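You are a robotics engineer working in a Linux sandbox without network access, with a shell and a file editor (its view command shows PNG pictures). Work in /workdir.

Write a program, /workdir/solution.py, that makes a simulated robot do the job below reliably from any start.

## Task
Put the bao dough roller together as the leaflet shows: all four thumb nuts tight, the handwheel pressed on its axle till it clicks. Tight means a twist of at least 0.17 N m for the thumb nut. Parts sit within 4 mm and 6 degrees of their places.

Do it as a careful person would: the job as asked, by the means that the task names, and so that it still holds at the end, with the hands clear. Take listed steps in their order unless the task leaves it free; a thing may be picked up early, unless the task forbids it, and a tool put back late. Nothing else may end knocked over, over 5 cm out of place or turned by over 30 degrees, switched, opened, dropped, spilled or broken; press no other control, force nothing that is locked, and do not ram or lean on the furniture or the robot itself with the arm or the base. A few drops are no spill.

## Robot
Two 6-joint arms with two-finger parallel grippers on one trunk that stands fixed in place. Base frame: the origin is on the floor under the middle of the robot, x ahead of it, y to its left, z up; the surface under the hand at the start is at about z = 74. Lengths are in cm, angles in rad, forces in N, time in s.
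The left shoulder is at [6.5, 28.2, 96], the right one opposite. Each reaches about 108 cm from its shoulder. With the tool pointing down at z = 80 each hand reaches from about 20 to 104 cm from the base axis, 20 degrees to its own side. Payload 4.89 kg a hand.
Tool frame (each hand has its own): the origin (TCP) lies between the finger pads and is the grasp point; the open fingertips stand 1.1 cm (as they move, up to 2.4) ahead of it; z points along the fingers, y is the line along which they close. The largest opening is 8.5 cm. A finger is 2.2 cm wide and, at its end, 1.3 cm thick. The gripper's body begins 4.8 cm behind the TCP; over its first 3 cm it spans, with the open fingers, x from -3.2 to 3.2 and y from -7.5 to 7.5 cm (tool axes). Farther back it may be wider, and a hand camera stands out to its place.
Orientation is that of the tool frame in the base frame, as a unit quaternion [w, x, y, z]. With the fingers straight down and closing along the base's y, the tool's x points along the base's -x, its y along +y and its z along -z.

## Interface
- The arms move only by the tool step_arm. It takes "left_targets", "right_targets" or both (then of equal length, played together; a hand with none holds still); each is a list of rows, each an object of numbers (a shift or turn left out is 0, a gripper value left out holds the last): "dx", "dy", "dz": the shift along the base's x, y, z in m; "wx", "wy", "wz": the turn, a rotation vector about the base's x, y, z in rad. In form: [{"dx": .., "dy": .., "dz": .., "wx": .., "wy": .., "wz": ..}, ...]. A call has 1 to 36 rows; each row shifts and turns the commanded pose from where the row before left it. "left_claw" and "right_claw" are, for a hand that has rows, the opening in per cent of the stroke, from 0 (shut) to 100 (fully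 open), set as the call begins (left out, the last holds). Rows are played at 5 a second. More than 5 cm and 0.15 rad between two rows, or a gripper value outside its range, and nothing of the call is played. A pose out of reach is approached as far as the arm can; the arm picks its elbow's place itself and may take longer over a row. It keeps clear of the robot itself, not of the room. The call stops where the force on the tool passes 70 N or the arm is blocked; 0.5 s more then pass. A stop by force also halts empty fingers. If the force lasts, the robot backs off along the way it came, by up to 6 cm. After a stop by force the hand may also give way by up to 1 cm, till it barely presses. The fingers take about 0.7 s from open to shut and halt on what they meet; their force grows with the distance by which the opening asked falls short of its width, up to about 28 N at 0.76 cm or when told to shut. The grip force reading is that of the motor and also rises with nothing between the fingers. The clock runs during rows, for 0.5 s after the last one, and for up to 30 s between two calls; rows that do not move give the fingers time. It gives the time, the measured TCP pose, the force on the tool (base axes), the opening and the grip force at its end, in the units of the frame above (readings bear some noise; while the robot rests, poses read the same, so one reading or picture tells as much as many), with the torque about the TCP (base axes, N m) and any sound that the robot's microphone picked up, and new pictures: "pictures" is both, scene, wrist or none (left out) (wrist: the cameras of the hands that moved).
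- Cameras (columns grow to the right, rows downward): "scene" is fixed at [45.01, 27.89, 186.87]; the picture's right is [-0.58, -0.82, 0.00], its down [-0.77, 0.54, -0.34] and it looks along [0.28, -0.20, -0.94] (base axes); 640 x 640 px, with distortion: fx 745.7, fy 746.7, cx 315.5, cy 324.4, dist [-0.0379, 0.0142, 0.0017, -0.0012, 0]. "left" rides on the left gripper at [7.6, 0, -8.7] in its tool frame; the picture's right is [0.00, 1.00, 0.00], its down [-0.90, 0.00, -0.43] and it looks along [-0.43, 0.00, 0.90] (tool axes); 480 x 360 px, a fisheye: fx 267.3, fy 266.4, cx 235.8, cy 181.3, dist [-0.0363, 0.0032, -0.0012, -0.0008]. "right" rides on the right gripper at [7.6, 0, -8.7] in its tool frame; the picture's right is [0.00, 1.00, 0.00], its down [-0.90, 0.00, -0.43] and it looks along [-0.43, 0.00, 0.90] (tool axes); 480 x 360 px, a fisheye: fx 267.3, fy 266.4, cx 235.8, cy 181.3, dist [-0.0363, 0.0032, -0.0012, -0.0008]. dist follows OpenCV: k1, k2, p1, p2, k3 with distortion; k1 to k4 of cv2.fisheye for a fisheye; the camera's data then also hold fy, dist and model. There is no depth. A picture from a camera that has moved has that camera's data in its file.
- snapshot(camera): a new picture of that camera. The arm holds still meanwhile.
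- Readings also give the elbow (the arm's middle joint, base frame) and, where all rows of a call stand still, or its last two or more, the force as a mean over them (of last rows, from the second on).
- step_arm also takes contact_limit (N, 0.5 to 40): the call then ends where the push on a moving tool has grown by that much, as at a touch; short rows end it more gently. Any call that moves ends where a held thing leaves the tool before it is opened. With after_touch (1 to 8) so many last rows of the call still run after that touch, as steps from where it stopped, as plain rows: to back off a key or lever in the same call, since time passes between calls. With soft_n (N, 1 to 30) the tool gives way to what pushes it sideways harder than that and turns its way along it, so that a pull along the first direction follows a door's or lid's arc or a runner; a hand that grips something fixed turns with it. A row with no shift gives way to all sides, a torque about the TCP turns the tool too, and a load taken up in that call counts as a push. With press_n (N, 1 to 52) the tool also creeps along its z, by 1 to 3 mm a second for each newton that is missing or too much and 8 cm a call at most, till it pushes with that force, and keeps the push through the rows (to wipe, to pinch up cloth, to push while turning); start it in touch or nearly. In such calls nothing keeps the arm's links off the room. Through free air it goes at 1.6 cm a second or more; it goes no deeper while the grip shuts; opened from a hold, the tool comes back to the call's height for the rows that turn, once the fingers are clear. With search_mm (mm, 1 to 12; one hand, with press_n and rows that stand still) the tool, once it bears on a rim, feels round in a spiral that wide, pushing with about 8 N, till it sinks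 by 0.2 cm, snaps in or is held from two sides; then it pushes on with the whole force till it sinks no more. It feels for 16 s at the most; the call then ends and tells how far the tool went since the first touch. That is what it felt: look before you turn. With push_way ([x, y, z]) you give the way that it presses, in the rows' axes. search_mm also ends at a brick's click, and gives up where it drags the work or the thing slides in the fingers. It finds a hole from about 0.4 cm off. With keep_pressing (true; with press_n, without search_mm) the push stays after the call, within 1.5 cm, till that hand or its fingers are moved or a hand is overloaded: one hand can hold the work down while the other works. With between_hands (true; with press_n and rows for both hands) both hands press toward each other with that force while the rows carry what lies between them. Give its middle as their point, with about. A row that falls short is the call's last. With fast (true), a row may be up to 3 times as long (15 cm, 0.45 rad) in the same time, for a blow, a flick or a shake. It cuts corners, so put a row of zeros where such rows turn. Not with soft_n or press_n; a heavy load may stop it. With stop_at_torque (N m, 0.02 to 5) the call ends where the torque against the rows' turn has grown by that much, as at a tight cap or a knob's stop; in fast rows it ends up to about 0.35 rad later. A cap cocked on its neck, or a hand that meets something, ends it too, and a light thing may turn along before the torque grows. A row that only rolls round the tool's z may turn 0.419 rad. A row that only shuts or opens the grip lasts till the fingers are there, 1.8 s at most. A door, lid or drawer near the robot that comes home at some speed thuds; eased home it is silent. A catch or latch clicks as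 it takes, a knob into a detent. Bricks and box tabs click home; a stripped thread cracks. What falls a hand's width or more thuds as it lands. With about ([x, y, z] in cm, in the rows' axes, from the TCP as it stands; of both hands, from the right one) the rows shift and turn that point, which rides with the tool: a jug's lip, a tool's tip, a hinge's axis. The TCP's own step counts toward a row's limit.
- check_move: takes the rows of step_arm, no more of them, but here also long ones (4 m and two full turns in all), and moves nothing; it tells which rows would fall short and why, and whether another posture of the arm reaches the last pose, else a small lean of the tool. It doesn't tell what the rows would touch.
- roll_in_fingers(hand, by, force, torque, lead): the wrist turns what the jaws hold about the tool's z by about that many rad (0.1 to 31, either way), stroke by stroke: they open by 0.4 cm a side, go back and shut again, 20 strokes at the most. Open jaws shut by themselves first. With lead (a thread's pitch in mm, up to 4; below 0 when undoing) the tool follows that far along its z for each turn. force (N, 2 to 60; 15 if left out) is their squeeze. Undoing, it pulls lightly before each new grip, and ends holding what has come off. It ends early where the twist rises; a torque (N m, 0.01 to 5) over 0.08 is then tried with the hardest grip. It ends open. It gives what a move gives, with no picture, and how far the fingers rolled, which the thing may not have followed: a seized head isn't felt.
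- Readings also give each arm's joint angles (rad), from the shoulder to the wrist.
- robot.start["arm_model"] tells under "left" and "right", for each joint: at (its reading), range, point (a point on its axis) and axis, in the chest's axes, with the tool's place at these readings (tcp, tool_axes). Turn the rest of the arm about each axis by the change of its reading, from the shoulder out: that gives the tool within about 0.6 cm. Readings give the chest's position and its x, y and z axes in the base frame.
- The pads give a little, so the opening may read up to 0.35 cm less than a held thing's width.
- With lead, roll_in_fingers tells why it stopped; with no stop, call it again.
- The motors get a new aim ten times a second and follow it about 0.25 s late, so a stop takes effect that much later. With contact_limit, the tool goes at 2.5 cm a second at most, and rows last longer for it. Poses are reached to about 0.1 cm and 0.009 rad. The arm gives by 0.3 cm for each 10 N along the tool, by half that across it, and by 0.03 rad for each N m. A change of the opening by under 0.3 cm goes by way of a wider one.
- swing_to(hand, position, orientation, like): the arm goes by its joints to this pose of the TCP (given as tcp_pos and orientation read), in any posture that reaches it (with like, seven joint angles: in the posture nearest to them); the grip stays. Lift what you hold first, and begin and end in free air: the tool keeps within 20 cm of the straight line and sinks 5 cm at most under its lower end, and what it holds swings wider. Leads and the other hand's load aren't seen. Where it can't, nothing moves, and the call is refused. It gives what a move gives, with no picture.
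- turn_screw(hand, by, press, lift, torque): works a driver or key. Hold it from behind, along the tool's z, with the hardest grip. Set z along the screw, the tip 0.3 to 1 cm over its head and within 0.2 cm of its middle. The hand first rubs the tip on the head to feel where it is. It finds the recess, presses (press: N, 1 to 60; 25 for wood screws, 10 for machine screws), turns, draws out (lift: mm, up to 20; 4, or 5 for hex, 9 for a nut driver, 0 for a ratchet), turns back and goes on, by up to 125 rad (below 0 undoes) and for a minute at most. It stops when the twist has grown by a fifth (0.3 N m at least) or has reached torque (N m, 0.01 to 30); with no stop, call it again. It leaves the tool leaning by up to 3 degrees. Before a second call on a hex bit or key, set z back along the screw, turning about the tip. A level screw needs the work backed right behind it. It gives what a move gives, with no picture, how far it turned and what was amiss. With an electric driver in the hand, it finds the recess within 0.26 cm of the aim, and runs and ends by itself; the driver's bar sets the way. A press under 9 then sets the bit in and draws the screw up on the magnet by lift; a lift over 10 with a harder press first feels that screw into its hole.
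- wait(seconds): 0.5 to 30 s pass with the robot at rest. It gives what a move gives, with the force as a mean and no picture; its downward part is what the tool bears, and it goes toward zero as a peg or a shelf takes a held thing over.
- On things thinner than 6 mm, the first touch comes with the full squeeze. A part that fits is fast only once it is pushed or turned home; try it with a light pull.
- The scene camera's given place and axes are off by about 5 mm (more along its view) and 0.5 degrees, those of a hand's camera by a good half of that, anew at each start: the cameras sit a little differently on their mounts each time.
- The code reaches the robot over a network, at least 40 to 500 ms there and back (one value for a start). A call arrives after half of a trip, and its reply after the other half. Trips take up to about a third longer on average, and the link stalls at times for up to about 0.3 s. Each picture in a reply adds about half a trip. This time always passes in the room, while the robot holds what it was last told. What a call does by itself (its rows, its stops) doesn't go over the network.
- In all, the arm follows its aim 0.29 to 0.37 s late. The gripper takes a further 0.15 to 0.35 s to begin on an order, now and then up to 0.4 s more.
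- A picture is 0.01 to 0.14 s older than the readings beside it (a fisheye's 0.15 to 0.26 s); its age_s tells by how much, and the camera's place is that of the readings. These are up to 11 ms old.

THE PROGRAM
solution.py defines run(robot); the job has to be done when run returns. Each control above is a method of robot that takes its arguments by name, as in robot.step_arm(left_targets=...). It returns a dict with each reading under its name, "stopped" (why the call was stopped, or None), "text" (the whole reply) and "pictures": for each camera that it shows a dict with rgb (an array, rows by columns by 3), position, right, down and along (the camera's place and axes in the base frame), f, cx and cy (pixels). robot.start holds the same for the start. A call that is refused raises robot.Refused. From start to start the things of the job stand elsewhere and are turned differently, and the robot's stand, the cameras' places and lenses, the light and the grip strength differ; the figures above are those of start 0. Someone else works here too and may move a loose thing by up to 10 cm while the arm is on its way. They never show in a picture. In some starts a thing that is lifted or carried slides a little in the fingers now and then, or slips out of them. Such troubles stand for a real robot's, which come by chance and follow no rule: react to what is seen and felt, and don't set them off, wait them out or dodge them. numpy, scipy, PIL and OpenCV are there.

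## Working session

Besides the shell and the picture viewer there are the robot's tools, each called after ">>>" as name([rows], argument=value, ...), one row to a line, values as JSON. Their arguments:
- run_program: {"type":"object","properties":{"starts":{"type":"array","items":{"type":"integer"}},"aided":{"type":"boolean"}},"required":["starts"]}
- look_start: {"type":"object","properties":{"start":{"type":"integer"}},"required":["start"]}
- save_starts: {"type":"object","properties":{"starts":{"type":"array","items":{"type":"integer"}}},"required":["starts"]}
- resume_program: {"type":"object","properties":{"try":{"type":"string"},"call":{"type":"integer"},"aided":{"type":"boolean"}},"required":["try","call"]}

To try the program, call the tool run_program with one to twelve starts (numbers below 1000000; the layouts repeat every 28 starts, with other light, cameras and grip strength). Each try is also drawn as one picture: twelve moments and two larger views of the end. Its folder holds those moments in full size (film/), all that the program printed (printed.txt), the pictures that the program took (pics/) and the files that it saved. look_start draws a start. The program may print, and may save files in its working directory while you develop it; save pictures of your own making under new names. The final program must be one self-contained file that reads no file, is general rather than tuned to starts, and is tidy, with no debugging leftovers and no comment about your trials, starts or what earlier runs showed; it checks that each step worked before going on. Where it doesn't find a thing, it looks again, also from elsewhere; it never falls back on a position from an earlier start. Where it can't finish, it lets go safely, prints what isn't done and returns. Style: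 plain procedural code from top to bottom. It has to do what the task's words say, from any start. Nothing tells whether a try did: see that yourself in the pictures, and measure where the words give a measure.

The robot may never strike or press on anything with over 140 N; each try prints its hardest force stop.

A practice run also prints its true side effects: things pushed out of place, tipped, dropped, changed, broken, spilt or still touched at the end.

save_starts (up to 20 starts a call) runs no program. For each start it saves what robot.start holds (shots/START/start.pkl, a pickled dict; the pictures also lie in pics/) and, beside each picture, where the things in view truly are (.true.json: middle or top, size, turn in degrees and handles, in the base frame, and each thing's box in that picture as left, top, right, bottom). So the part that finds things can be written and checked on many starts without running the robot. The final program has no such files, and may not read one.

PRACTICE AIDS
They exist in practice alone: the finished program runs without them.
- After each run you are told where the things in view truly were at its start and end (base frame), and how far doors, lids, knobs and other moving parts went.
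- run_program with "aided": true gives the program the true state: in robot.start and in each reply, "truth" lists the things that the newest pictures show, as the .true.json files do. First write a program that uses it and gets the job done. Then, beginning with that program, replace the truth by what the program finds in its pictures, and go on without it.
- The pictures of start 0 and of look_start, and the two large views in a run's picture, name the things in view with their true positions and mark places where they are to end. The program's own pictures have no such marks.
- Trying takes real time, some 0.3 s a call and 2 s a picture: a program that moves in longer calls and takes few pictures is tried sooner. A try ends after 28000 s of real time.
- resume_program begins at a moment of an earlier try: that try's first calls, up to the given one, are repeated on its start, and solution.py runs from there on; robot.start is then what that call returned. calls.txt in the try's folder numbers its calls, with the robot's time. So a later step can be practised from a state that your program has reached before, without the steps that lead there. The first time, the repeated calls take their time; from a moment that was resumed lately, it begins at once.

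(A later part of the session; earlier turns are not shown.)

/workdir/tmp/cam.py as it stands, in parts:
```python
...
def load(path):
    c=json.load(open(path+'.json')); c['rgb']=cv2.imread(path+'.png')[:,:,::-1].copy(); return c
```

```bash
cd /workdir && python3 - <<'E'
import json,glob,os
for f in sorted(glob.glob('runs/038_start196/pics/*.json')):
    if 'true' in f: continue
    d=json.load(open(f))
    n=os.path.basename(f)
    if 'scene' in n: continue
    print(n[:-5], [round(x,1) for x in d['position']], [round(x,2) for x in d['along']], end=' | ')
E
echo; awk '{printf "%s:%s ", $1,$2}' runs/038_start196/calls.txt | cut -c1-5000
```

```text
000_left [63.0, 30.0, 111.9] [0.43, 0.0, -0.9] | 000_right [46.4, -15.1, 113.0] [0.43, 0.0, -0.9] | 002_left [60.3, 37.8, 105.6] [0.43, 0.0, -0.9] | 003_left [78.5, 37.0, 103.9] [0.6, 0.0, -0.8] | 005_left [77.0, 12.1, 103.8] [0.6, 0.0, -0.8] | 006_left [60.3, 11.8, 106.2] [0.43, 0.0, -0.9] | 009_right [60.2, -38.2, 105.7] [0.43, 0.0, -0.9] | 011_right [78.7, -37.0, 104.2] [0.6, -0.0, -0.8] | 012_right [76.5, -11.9, 103.8] [0.6, 0.0, -0.8] | 014_right [60.6, -11.8, 105.5] [0.43, 0.0, -0.9] | 015_right [74.4, 8.5, 99.5] [0.0, -0.34, -0.94] | 017_right [64.9, 2.1, 98.6] [0.43, 0.0, -0.9] | 018_right [74.5, -10.3, 96.8] [-0.0, 0.6, -0.8] | 022_left [74.2, -5.0, 99.3] [0.0, 0.34, -0.94] | 023_left [64.8, 2.0, 98.7] [0.43, 0.0, -0.9] | 025_left [74.7, 14.2, 97.0] [-0.0, -0.6, -0.8] | 028_left [91.5, 16.9, 87.0] [0.12, -0.82, -0.57] | 029_left [92.0, 16.8, 81.0] [0.12, -0.82, -0.57] | 033_left [60.4, 38.0, 105.7] [0.43, 0.0, -0.9] | 034_left [78.6, 36.7, 103.8] [0.6, 0.0, -0.8] | 036_left [76.7, 12.4, 104.2] [0.6, -0.0, -0.8] | 037_left [60.4, 11.8, 105.4] [0.43, -0.0, -0.9] | 040_right [60.4, -37.9, 105.6] [0.43, 0.0, -0.9] |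 041_right [78.8, -36.7, 104.1] [0.6, 0.0, -0.8] | 042_right [77.0, -12.0, 104.0] [0.6, 0.0, -0.8] | 044_right [60.5, -12.1, 105.5] [0.43, 0.0, -0.9] | 047_left [92.4, 16.2, 100.9] [0.05, -0.41, -0.91] | 048_left [77.2, 5.3, 98.1] [0.6, 0.0, -0.8] | 050_left [87.4, -5.8, 100.3] [0.22, 0.41, -0.88] | 053_right [88.9, 10.9, 92.9] [0.22, -0.41, -0.89] | 054_right [77.3, 0.3, 90.2] [0.6, -0.0, -0.8] | 056_right [88.8, -11.2, 92.8] [0.22, 0.41, -0.89] | 060_left [90.2, 11.5, 86.9] [0.13, -0.81, -0.57] | 061_left [90.5, 11.6, 80.8] [0.13, -0.81, -0.57] | 067_left [82.9, 22.5, 85.5] [0.58, -0.58, -0.57] | 073_left [83.4, 22.1, 87.0] [0.58, -0.58, -0.57] | 075_left [85.0, 20.2, 90.5] [0.39, -0.39, -0.83] | 076_left [85.3, 20.2, 84.3] [0.39, -0.39, -0.83] | 082_left [81.9, 10.7, 87.9] [-0.01, -0.55, -0.84] | 092_left [82.0, 11.2, 90.9] [0.01, -0.56, -0.83] | 093_left [74.9, 11.1, 100.0] [0.01, -0.56, -0.83] | 095_left [83.2, 28.1, 91.5] [0.38, 0.19, -0.9] | 096_left [83.1, 28.5, 85.8] [0.39, 0.19, -0.9] | 102_left [56.4, 7.7, 93.5] [0.43, 0.0, -0.9] | 112_left [58.0, 7.8, 95.7] [0.45, -0.01, -0.89] | 113_left [57.9, 15.1, 101.3] [0.45, -0.01, -0.89] | 115_left [70.1, 18.3, 92.7] [0.43, 0.04, -0.9] | 116_left [69.7, 18.4, 86.5] [0.43, 0.05, -0.9] | 122_left [66.7, 9.0, 100.0] [0.43, 0.01, -0.9] | 133_left [66.5, 9.0, 95.6] [0.43, 0.0, -0.9] | 134_left [66.3, 15.9, 101.3] [0.43, 0.0, -0.9] | 136_left [60.2, 39.6, 92.5] [0.34, 0.27, -0.9] | 137_left [59.7, 39.6, 86.3] [0.34, 0.27, -0.9] | 143_left [66.8, -5.1, 100.2] [0.43, -0.0, -0.9] | 154_left [66.8, -4.9, 95.5] [0.42, 0.0, -0.91] | 155_left [66.8, 1.9, 101.3] [0.42, 0.0, -0.91] | 158_right [64.6, -23.2, 92.2] [0.15, -0.4, -0.9] | 159_right [64.5, -22.9, 86.1] [0.14, -0.4, -0.9] | 165_right [74.5, -5.8, 91.0] [-0.0, 0.44, -0.9] |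 175_right [74.4, -5.7, 93.0] [-0.0, 0.42, -0.91] | 176_right [67.4, -5.9, 101.5] [-0.0, 0.42, -0.91] | 179_left [57.7, 20.8, 93.3] [0.43, 0.01, -0.9] | 180_left [57.8, 20.6, 87.6] [0.43, 0.0, -0.9] | 186_left [66.8, 8.9, 101.3] [0.43, 0.0, -0.9] | 197_left [66.9, 8.9, 96.4] [0.43, 0.01, -0.9] | 198_left [66.8, 16.0, 101.5] [0.43, 0.01, -0.9] | 200_left [76.7, 34.7, 93.5] [0.33, -0.28, -0.9] | 201_left [76.6, 34.4, 87.3] [0.33, -0.28, -0.9] | 206_left [66.9, -5.2, 101.2] [0.43, 0.0, -0.9] | 217_left [67.1, -4.9, 96.4] [0.42, 0.01, -0.91] | 218_left [67.0, 2.0, 101.7] [0.42, 0.01, -0.91] | 222_right [70.9, -20.9, 92.2] [0.15, -0.41, -0.9] | 223_right [70.6, -20.8, 86.3] [0.15, -0.4, -0.9] | 228_right [74.5, 9.4, 95.2] [0.0, -0.42, -0.91] | 237_right [74.7, 9.7, 97.1] [-0.0, -0.42, -0.91] | 239_right [67.5, 9.8, 101.3] [-0.0, -0.42, -0.91] | 242_left [62.3, 33.5, 92.2] [0.26, -0.34, -0.9] | 243_left [62.2, 33.2, 86.5] [0.26, -0.34, -0.9] | 248_left [66.7, 9.2, 100.1] [0.43, -0.0, -0.9] | 258_left [66.7, 8.9, 100.7] [0.43, 0.0, -0.9] | 259_left [66.5, 16.0, 101.2] [0.43, 0.0, -0.9] | 261_left [63.0, 37.7, 92.6] [0.41, -0.14, -0.9] | 262_left [62.6, 37.6, 86.4] [0.41, -0.15, -0.9] | 267_left [66.7, -4.9, 100.0] [0.43, 0.0, -0.9] | 277_left [66.9, -5.1, 100.1] [0.44, 0.0, -0.9] | 278_left [66.7, 1.9, 101.2] [0.44, 0.0, -0.9] | 281_right [84.3, -33.4, 91.5] [0.02, 0.44, -0.9] | 282_right [84.2, -33.3, 85.6] [0.02, 0.43, -0.9] | 287_right [74.6, -5.6, 99.2] [-0.0, 0.43, -0.9] | 299_right [74.4, -5.5, 101.1] [-0.0, 0.43, -0.9] | 300_right [67.4, -5.3, 101.5] [-0.0, 0.43, -0.9] | 303_left [72.1, 22.7, 90.3] [0.1, -0.54, -0.84] | 304_left [72.2, 22.5, 84.3] [0.1, -0.54, -0.83] | 309_left [77.9, 23.8, 88.8] [-0.27, -0.48, -0.83] | 315_left [77.7, 23.7, 90.3] [-0.27, -0.47, -0.84] |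 317_left [65.9, 15.9, 91.5] [0.43, -0.0, -0.9] | 318_left [65.8, 16.1, 85.3] [0.43, -0.0, -0.9] | 323_left [64.5, 9.0, 98.9] [0.43, -0.0, -0.9] | 332_left [64.3, 8.4, 95.9] [0.44, 0.04, -0.9] | 336_left [64.3, 8.4, 95.8] [0.44, 0.03, -0.9] | 340_left [64.4, 8.5, 95.5] [0.43, 0.03, -0.9] | 343_left [65.0, 11.8, 95.7] [0.4, -0.16, -0.9] | 346_left [65.0, 12.0, 95.5] [0.4, -0.17, -0.9] | 350_right [80.9, -9.9, 90.1] [0.55, 0.1, -0.83] | 351_right [80.5, -9.7, 84.1] [0.55, 0.1, -0.83] | 357_right [81.9, -20.6, 88.7] [-0.14, 0.54, -0.83] | 362_right [81.8, -20.8, 90.1] [-0.14, 0.54, -0.83] | 364_right [72.2, -10.2, 91.4] [0.42, -0.11, -0.9] | 365_right [72.2, -10.3, 85.3] [0.42, -0.11, -0.9] | 370_right [69.3, 9.0, 98.8] [0.43, 0.0, -0.9] | 377_right [69.1, 9.1, 96.8] [0.44, -0.0, -0.9] | 382_right [68.9, 8.5, 95.8] [0.46, 0.03, -0.89] | 386_right [69.2, 8.3, 95.8] [0.43, 0.04, -0.9] | 389_right [69.4, 8.4, 95.7] [0.42, 0.04, -0.9] | 393_right [69.8, 6.0, 95.5] [0.4, 0.17, -0.9] | 396_right [69.4, 10.7, 95.5] [0.43, -0.1, -0.9] | 399_right [56.8, -13.8, 91.1] [0.42, 0.07, -0.9] | 400_right [57.0, -13.8, 85.2] [0.42, 0.08, -0.9] | 405_right [64.5, -4.9, 98.7] [0.43, 0.0, -0.9] | 414_right [64.3, -5.5, 95.9] [0.45, 0.03, -0.89] | 417_right [64.6, -5.6, 95.9] [0.42, 0.04, -0.91] | 421_right [64.6, -5.6, 95.6] [0.42, 0.04, -0.91] | 424_right [67.5, 1.1, 95.4] [0.26, -0.34, -0.9] | 428_right [64.9, -2.5, 95.6] [0.4, -0.14, -0.9] | 431_right [74.3, 2.3, 95.5] [-0.13, -0.41, -0.9] | 434_right [64.5, -5.4, 95.5] [0.43, 0.02, -0.9] | 437_right [84.3, -11.6, 89.0] [0.64, 0.11, -0.76] | 438_right [84.3, -11.7, 83.0] [0.64, 0.12, -0.76] | 443_right [76.6, -22.0, 87.7] [0.18, 0.63, -0.76] | 448_right [76.7, -21.6, 89.4] [0.16, 0.61, -0.77] | 451_right [74.0, -17.4, 91.3] [0.3, 0.31, -0.9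] | 452_right [74.3, -17.3, 85.3] [0.3, 0.31, -0.9] | 457_right [69.3, -5.0, 98.8] [0.43, 0.0, -0.9] | 464_right [69.2, -5.0, 96.1] [0.45, -0.0, -0.9] | 466_right [69.1, -5.6, 95.9] [0.45, 0.03, -0.89] | 470_right [69.3, -5.7, 95.9] [0.43, 0.04, -0.9] | 473_right [69.3, -5.7, 95.6] [0.43, 0.05, -0.9] | 476_right [69.3, -3.9, 95.7] [0.42, -0.06, -0.9] | 479_right [69.3, -3.8, 95.5] [0.42, -0.07, -0.9] | 482_right [87.6, -34.7, 89.8] [0.54, -0.12, -0.83] | 483_right [87.7, -34.2, 83.8] [0.53, -0.14, -0.84] | 489_right [83.5, -9.5, 88.4] [-0.39, -0.39, -0.83] | 494_right [83.8, -10.0, 90.0] [-0.38, -0.39, -0.84] | 496_right [69.3, -24.4, 86.0] [0.57, 0.59, -0.57] | 497_right [69.3, -24.5, 80.0] [0.58, 0.59, -0.56] | 502_right [74.5, -16.9, 93.1] [0.0, 0.56, -0.83] | 
1:2.8 2:5.0 3:7.9 4:11.0 5:13.7 6:16.8 7:19.2 8:22.1 9:25.2 10:27.9 11:43.1 12:46.8 13:50.7 14:56.7 15:60.7 16:64.4 17:68.3 18:100.6 19:102.6 20:106.2 21:113.2 22:117.6 23:120.3 24:123.4 25:126.1 26:129.2 27:131.8 28:134.7 29:137.8 30:140.5 31:145.7 32:150.6 33:155.1 34:159.9 35:191.5 36:196.9 37:202.5 38:208.2 39:235.2 40:239.4 41:241.2 42:245.3 43:246.6 44:248.7 45:249.9 46:252.4 47:255.4 48:257.9 49:260.6 50:262.0 51:263.4 52:265.0 53:267.5 54:269.3 55:273.4 56:274.7 57:277.0 58:278.2 59:280.7 60:283.5 61:284.7 62:285.7 63:286.8 64:287.8 65:288.8 66:291.4 67:293.7 68:295.1 69:296.6 70:298.9 71:304.9 72:306.7 73:310.7 74:312.0 75:313.5 76:314.7 77:318.4 78:323.9 79:325.4 80:326.4 81:327.4 82:328.5 83:329.5 84:332.9 85:335.0 86:336.4 87:337.9 88:340.0 89:342.9 90:344.7 91:348.7 92:350.0 93:351.6 94:352.9 95:355.6 96:358.6 97:359.8 98:360.8 99:361.8 100:362.8 101:363.8 102:371.9 103:377.3 104:378.7 105:380.1 106:381.7 107:383.8 108:387.3 109:389.1 110:393.2 111:394.5 112:396.3 113:397.5 114:400.3 115:407.3 116:408.5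 117:409.5 118:410.5 119:411.6 120:412.6 121:420.6 122:426.0 123:427.4 124:428.8 125:430.3 126:432.4 127:436.6 128:440.2 129:442.0 130:446.1 131:447.3 132:449.6 133:450.8 134:454.0 135:460.4 136:461.6 137:462.6 138:463.6 139:464.6 140:465.7 141:469.7 142:472.0 143:473.4 144:474.8 145:477.1 146:481.2 147:484.3 148:485.9 149:489.9 150:491.1 151:492.5 152:493.7 153:495.9 154:499.8 155:501.0 156:502.0 157:503.0 158:504.0 159:505.0 160:513.0 161:518.4 162:520.7 163:522.1 164:523.6 165:525.7 166:528.7 167:530.3 168:534.4 169:535.6 170:537.0 171:538.2 172:540.6 173:546.5 174:547.7 175:548.7 176:549.7 177:550.7 178:551.8 179:559.8 180:565.2 181:567.0 182:568.4 183:569.9 184:572.0 185:576.5 186:580.1 187:581.9 188:585.9 189:587.2 190:589.5 191:590.7 192:593.2 193:597.9 194:599.1 195:600.1 196:601.1 197:602.2 198:603.2 199:607.2 200:609.0 201:610.5 202:611.9 203:614.0 204:618.1 205:621.3 206:623.1 207:627.1 208:628.4 209:630.0 210:631.2 211:633.7 212:637.5 213:638.7 214:639.7 215:640.7 216:641.7 217:642.7 218:648.8 219:650.1 220:651.6 221:653.0 222:654.9 223:657.7 224:659.6 225:663.5 226:664.8 227:666.4 228:667.6 229:670.0 230:676.4 231:677.6 232:678.6 233:679.6 234:680.6 235:681.6 236:687.6 237:689.5 238:690.9 239:692.3 240:694.2 241:698.5 242:702.3 243:704.1 244:708.1 245:709.3 246:710.7 247:711.9 248:714.6 249:719.5 250:720.6 251:721.6 252:722.6 253:723.6 254:724.6 255:729.1 256:730.3 257:732.5 258:734.7 259:736.2 260:737.8 261:739.7 262:745.9 263:749.9 264:751.7 265:755.7 266:756.8 267:758.2 268:759.5 269:762.1 270:764.7 271:767.1 272:769.8 273:771.4 274:772.8 275:774.4 276:779.6 277:781.4 278:785.4 279:786.6 280:788.0 281:789.2 282:794.5 283:797.5 284:798.6 285:799.7 286:800.7 287:801.7 288:802.7 289:804.9 290:856.6 291:857.8 292:859.0 293:912.0 294:913.2 295:914.4 296:966.9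 297:968.1 298:969.3 299:986.0 300:987.2 301:988.8 302:1002.2 303:1003.4 304:1005.1 305:1010.2 306:1014.4 307:1016.2 308:1020.2 309:1021.4 310:1022.8 311:1024.0 312:1026.3 313:1030.6 314:1032.9 315:1035.5 316:1036.9 317:1038.3 318:1040.0 319:1045.0 320:1046.8 321:1050.8 322:1052.1 323:1053.5 324:1054.8 325:1057.0 326:1062.4 327:1063.5 328:1064.5 329:1065.6 330:1066.6 331:1067.6 332:1069.9 333:1071.1 334:1072.4 335:1075.2 336:1127.6 337:1128.8 338:1129.9 339:1182.0 340:1183.2 341:1184.3 342:1236.4 343:1237.6 344:1238.8 345:1299.6 346:1300.8 347:1302.4 348:1314.9 349:1316.1 350:1317.9 351:1321.0 352:1322.8 353:1326.8 354:1328.0 355:1329.6 356:1330.8 357:1332.8 358:1336.1 359:1337.2 360:1338.2 361:1339.2 362:1340.2 363:1341.2 364:1343.7 365:1395.5 366:1396.7 367:1397.9 368:1449.6 369:1450.8 370:1452.0 371:1504.3 372:1505.5 373:1506.7 374:1566.3 375:1567.6 376:1569.9 377:1647.7 378:1648.9 379:1650.5 380:1678.0 381:1679.2 382:1683.0 383:1699.4 384:1700.7 385:1702.4 386:1706.5 387:1708.3 388:1712.3 389:1713.5 390:1715.0 391:1716.2 392:1718.3 393:1722.0 394:1724.4 395:1727.0 396:1728.4 397:1729.9 398:1731.5 399:1734.6 400:1736.4 401:1740.4 402:1741.6 403:1743.0 404:1744.2 405:1749.5 406:1752.3 407:1753.4 408:1754.5 409:1755.5 410:1756.5 411:1757.5 412:1759.9 413:1761.2 414:1812.8 415:1814.1 416:1815.2 417:1867.0 418:1868.2 419:1869.3 420:1920.9 421:1922.1 422:1923.2 423:1939.0 424:1940.2 425:1941.6 426:1954.6 427:1955.8 428:1957.5 429:1962.2 430:1964.0 431:1968.0 432:1969.2 433:1971.3 434:1972.5 435:1974.9 436:1979.7 437:1982.1 438:1984.5 439:1986.0 440:1987.4 441:1989.0 442:1996.4 443:1998.2 444:2002.2 445:2003.4 446:2005.5 447:2006.7 448:2009.0 449:2015.1 450:2016.2 451:2017.4 452:2018.4 453:2019.4 454:2020.5 455:2025.1 456:2027.2 457:2029.3 458:2030.7 459:2032.5 460:2034.8 461:2039.5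 462:2044.5 
```

```bash
cd /workdir && python3 - <<'E'
from PIL import Image
n=['005_left','028_left','029_left','036_left','047_left','060_left']
s=Image.new('RGB',(1440,720))
for i,k in enumerate(n):
    s.paste(Image.open(f'runs/038_start196/pics/{k}.png').convert('RGB'),((i%3)*480,(i//3)*360))
s.save('tmp/s196.png')
E
sed -n 1268,1312p solution.py; sed -n 1495,1609p solution.py
```

```text
    return seat @ shift(0, 0, height)


def sight(thing, views, leeway=ON_TABLE):
    """Correct the thing's pose from new views; the last with a clear line to it must show it about there."""
    views = [view for view in views if len(visible_edges(view, thing, thing["pose"], others(thing))) > 15]
    pose = fit(thing, thing["pose"], views, leeway, others(thing))[0]
    support = fit(thing, pose, views[-1:], 0.2 * np.array(leeway), others(thing))[1]
    off = length(pose[:3, 3] - thing["pose"][:3, 3])
    if support < 0.28 or off > 1:
        raise Trouble(f"the {thing['name']} is not where it should be")
    thing["pose"] = pose


def pick(thing, plan):
    """Close the fingers on the thing. Gives the load: the plan with the thing and its pose in the tool's frame."""
    hand, grip, retreat = plan["hand"], plan["grip"]["pose"], plan["retreat"]
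    thing["disturbed"] = True
    state["failed"].append(thing["pose"] @ grip)
    use(hand)
    travel(hand, aloft(retreat @ thing["pose"] @ grip), gap=plan["gap"])
    views = [look(hand, lifted(retreat @ thing["pose"] @ grip, 6))]
    sight(thing, views)
    views.append(look(hand, retreat @ thing["pose"] @ grip, thing["pose"] @ grip, step=0.6, contact_limit=6))
    sight(thing, views)
    go(hand, thing["pose"] @ grip)
    go(hand, gap=0, rest=1, gain=0)
    go(hand, rest=2, gain=0)
    if not holding(plan):
        go(hand, gap=plan["gap"], rest=1, gain=0)
        raise Trouble(f"the fingers missed the {thing['name']}")
    state["failed"].pop()
    off = (inv(tool(hand)) @ thing["pose"] @ grip)[:3, 3]
    state["load"] = {**plan, "thing": thing, "held": shift(off * [1, 0, 1]) @ inv(grip),
                     "home": thing["pose"] if stands(thing) and not plan.get("cramped") else plan["seat"]}
    if plan.get("cramped"):
        go(hand, retreat @ state["aim"][hand], step=0.6, contact_limit=15)
    return state["load"]


def stands(thing):
    return thing["pose"][2, 2] > 0.9999 and thing["pose"][2, 3] < TABLE + 0.51


def holding(plan):
        move(hand, rest=4, gain=0)
        load["thing"]["pose"] = tool(hand) @ load["held"]
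        if holding(load):
            try:
                set_down(load, load["home"])
            except Trouble as trouble:
                print(trouble)
                load["thing"]["pose"] = tool(hand) @ load["held"]
                move(hand, gap=load["gap"], rest=1, gain=0)
    state["load"] = None
    for hand in SIDE:
        if tool(hand)[2, 3] < HIGH - 1:
            move(hand, aloft(tool(hand)), step=1, contact_limit=15)


def begun(thing, step):
    """Whether the thing is already in line with its seat and no higher than its entry."""
    off = inv(step["seats"][0]) @ thing["pose"]
    return length(off[:2, 3]) < 0.5 and off[2, 2] > 0.98 and off[2, 3] < step["entry"] + 0.2


def set_upright(thing):
    """Stand a fallen part up on the table, in several turns if need be. Gives it as it was found again."""
    for _ in range(4):
        if stands(thing):
            return thing
        plan = plan_righting(thing)
        if plan is None:
            raise Trouble(f"there is no way to take the fallen {thing['name']}")
        set_down(pick(thing, plan), plan["seat"])
        state["things"] = others(thing)
        hunt(thing["name"], plan["seat"])
        if thing["name"] in missing():
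            raise Trouble(f"the {thing['name']} is not to be seen")
        thing = state["things"][-1]
    raise Trouble(f"the {thing['name']} does not stand up")


def stage(thing, step, obstacles):
    """Move the thing to a spot from which it can go straight to its seat, or else at least into the open."""
    plan = plan_halfway(thing, endings(thing, step), obstacles) or plan_righting(thing)
    if plan is None:
        raise Trouble(f"there is no way to take the {thing['name']}")
    sight(thing, [set_down(pick(thing, plan), plan["seat"])])
    thing["disturbed"] = False


def make_room(steps):
    """Move the parts that could no longer be taken once the roller stands."""
    finished = [thing_at(step["name"], step["seats"][0]) for step in steps[:-1]]
    for step in {step["name"]: step for step in steps[2:]}.values():
        for thing in loose(step["name"]):
            thing = set_upright(thing)
            if not next(takes(thing["pose"], any_grip(thing), [state["things"][0]] + finished), None):
                stage(thing, step, finished)


def fit_part(step):
    name, seat = step["name"], step["seats"][0]
    work = {"thumb nut": screw, "handwheel": press}.get(name, put)
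    if not loose(name):
        raise Trouble(f"no {name} is to be seen")
    thing = min(loose(name), key=lambda t: length(t["pose"][:3, 3] - seat[:3, 3]) + 100 * stands(t))
    if begun(thing, step) and work is put:
        found = thing["pose"]
        if check_seat(thing, seat, views_round(middle(name, seat), 9, state["things"])):
            return thing.update(pose=seat, fitted=True)
        thing["pose"] = found
    finishes = endings(thing, step)
    if begun(thing, step) and work is not put:
        thing["pose"] = over(seat, (inv(seat) @ thing["pose"])[2, 3])
    else:
        thing = set_upright(thing)
        if not next(takes(thing["pose"], finishes, others(thing)), None):
            stage(thing, step, [])
    plan = next(takes(thing["pose"], finishes, others(thing)), None)
    if plan is None:
        raise Trouble(f"there is no way to take the {name}")
    work(pick(thing, plan))
    thing.update(pose=plan["seat"], fitted=True)


def persist(action, *arguments):
    """Try an action; where it fails, let go, look round and try again. Tells whether it worked."""
    for attempt in range(7):
        try:
            if attempt:
                let_go()
                look_again()
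            action(*arguments)
            return True
        except Trouble as trouble:
            print(trouble)
    return False


def run(robot):
    state.update(robot=robot, reading=robot.start, aim={}, mount={}, things=[], failed=[], load=None, clicked=False)
    for hand in SIDE:
        state["aim"][hand] = tool(hand)
        state["mount"][hand] = MOUNT
    to_do = steps(np.eye(4))
    try:
        take_stock()
        to_do = steps(state["base"])
        persist(make_room, to_do)
        while to_do and persist(fit_part, to_do[0]):
            to_do.pop(0)
        let_go()
        for hand in SIDE:
            park(hand)
    except Trouble as trouble:
        print(trouble)
        let_go()
    print("Not fitted: " + ", ".join(step["name"] for step in to_do) if to_do else "The roller is put together.")
```

View /workdir/tmp/s196.png

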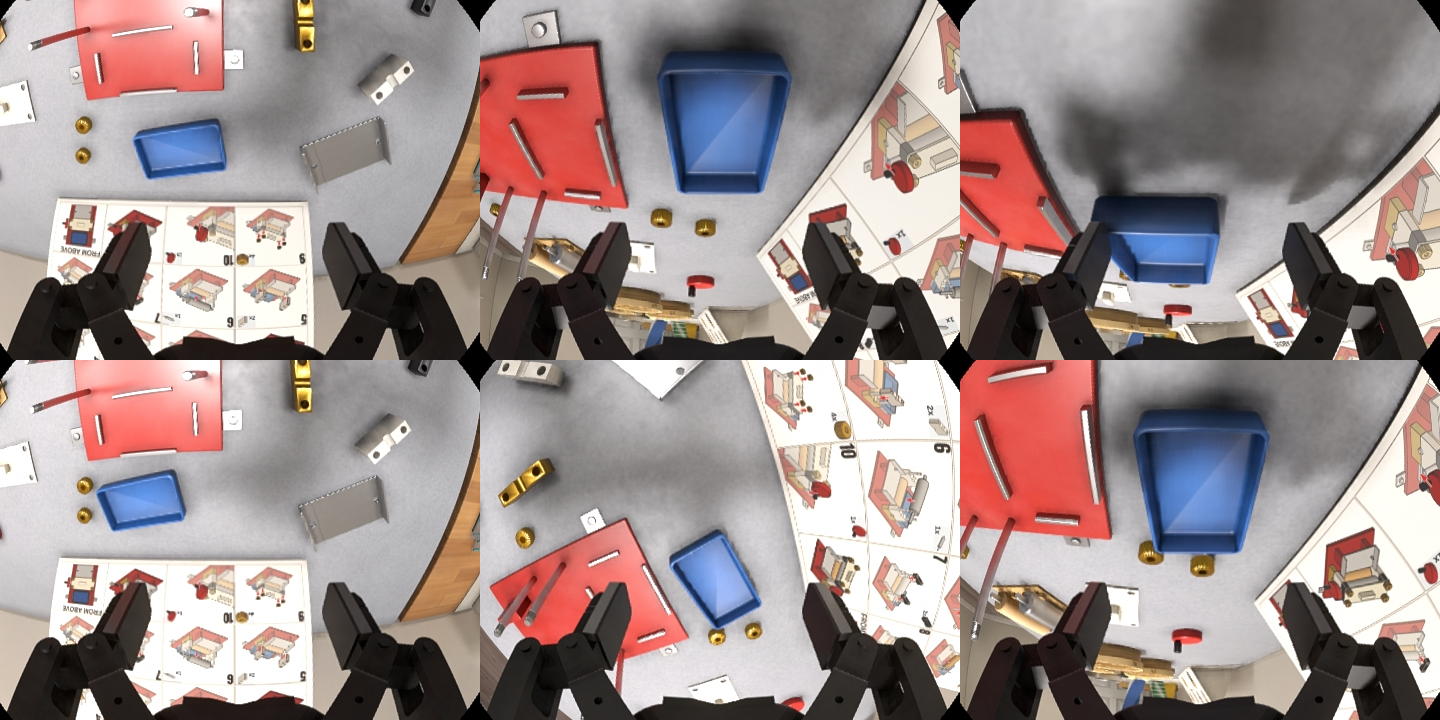

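```bash
cd /workdir && for d in runs/038_* runs/039_*; do printf "%s slips=%s moved=%s other=%s same=%s last=%s\n" $(basename $d) $(grep -c "left the tool" $d/printed.txt) $(grep -c "not where it should be" $d/printed.txt) $(grep -v -c -E "left the tool|not where it should be|is put together" $d/printed.txt) $(cmp -s $d/solution.py solution.py && echo y || echo n) "$(tail -1 $d/printed.txt)"; done; grep -h -v -E "left the tool|not where it should be|is put together" runs/038_*/printed.txt runs/039_*/printed.txt; echo ---; grep -n -i -E "truth|open\(|pickle|debug|#dev|start [0-9]|trial|\.save|imwrite" solution.py; python3 -m py_compile solution.py && echo compiles; sed -n 1,22p solution.py; echo ---; for d in runs/00* runs/01[0-3]*; do echo "$d $(wc -l < $d/calls.txt) calls, $(wc -l < $d/solution.py) lines"; done | head -40
```

```text
038_start196 slips=0 moved=0 other=1 same=y last=The roller is put together.
038_start197 slips=1 moved=1 other=0 same=y last=The roller is put together.
038_start198 slips=0 moved=1 other=0 same=y last=The roller is put together.
038_start199 slips=0 moved=0 other=0 same=y last=The roller is put together.
038_start200 slips=0 moved=1 other=0 same=y last=The roller is put together.
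038_start201 slips=0 moved=0 other=0 same=y last=The roller is put together.
038_start202 slips=0 moved=1 other=0 same=y last=The roller is put together.
038_start203 slips=0 moved=0 other=0 same=y last=The roller is put together.
038_start204 slips=0 moved=0 other=0 same=y last=The roller is put together.
038_start205 slips=1 moved=1 other=0 same=y last=The roller is put together.
038_start206 slips=4 moved=0 other=0 same=y last=The roller is put together.
038_start207 slips=3 moved=0 other=0 same=y last=The roller is put together.
039_start208 slips=0 moved=0 other=0 same=y last=The roller is put together.
039_start209 slips=0 moved=0 other=0 same=y last=The roller is put together.
039_start210 slips=2 moved=1 other=0 same=y last=The roller is put together.
039_start211 slips=4 moved=0 other=0 same=y last=The roller is put together.
039_start212 slips=2 moved=0 other=0 same=y last=The roller is put together.
039_start213 slips=0 moved=0 other=0 same=y last=The roller is put together.
039_start214 slips=0 moved=1 other=0 same=y last=The roller is put together.
039_start215 slips=0 moved=0 other=0 same=y last=The roller is put together.
039_start216 slips=0 moved=0 other=0 same=y last=The roller is put together.
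039_start217 slips=0 moved=0 other=0 same=y last=The roller is put together.
039_start218 slips=0 moved=0 other=0 same=y last=The roller is put together.
039_start219 slips=3 moved=0 other=0 same=y last=The roller is put together.
the left hand was stopped: stopped in row 12 (left hand): the force on the tool changed by as much as was asked; the commanded pose now lies on the row's line, as far along as the tool got
---
compiles
"""Put the bao dough roller together as its leaflet shows.

The hand cameras find the base and the parts by fitting the edges of their shapes to the pictures. Each part is then
taken, by way of a free spot on the table if need be, and felt into its seat. Whatever fails is followed by a new look
round, and a part that has moved or fallen is found, stood up and taken again.
"""
from functools import cache
from itertools import islice, product

import cv2
import numpy as np
from scipy.ndimage import maximum_filter1d
from scipy.spatial.transform import Rotation

X, Y, Z = np.eye(3)


# ---------------------------------------------------------------- poses (4 x 4, cm)

def shift(*p):
    T = np.eye(4)
    T[:3, 3] = np.ravel(p)
---
runs/003_start1  calls,  lines
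runs/004_start0 5 calls, 57 lines
runs/005_start0 46 calls, 56 lines
runs/006_start0 53 calls, 61 lines
runs/007_start0 74 calls, 68 lines
runs/008_start0 29 calls, 48 lines
runs/009_start13 17 calls, 272 lines
runs/009_start19 17 calls, 272 lines
runs/009_start22 17 calls, 272 lines
runs/009_start27 17 calls, 272 lines
runs/009_start3 17 calls, 272 lines
runs/009_start7 17 calls, 272 lines
runs/010_start7 37 calls, 985 lines
runs/011_start7 80 calls, 1007 lines
runs/012_start7 23 calls, 998 lines
runs/013_start7 66 calls, 998 lines
bash: runs/003_start1/calls.txt: No such file or directory
bash: runs/003_start1/solution.py: No such file or directory
```

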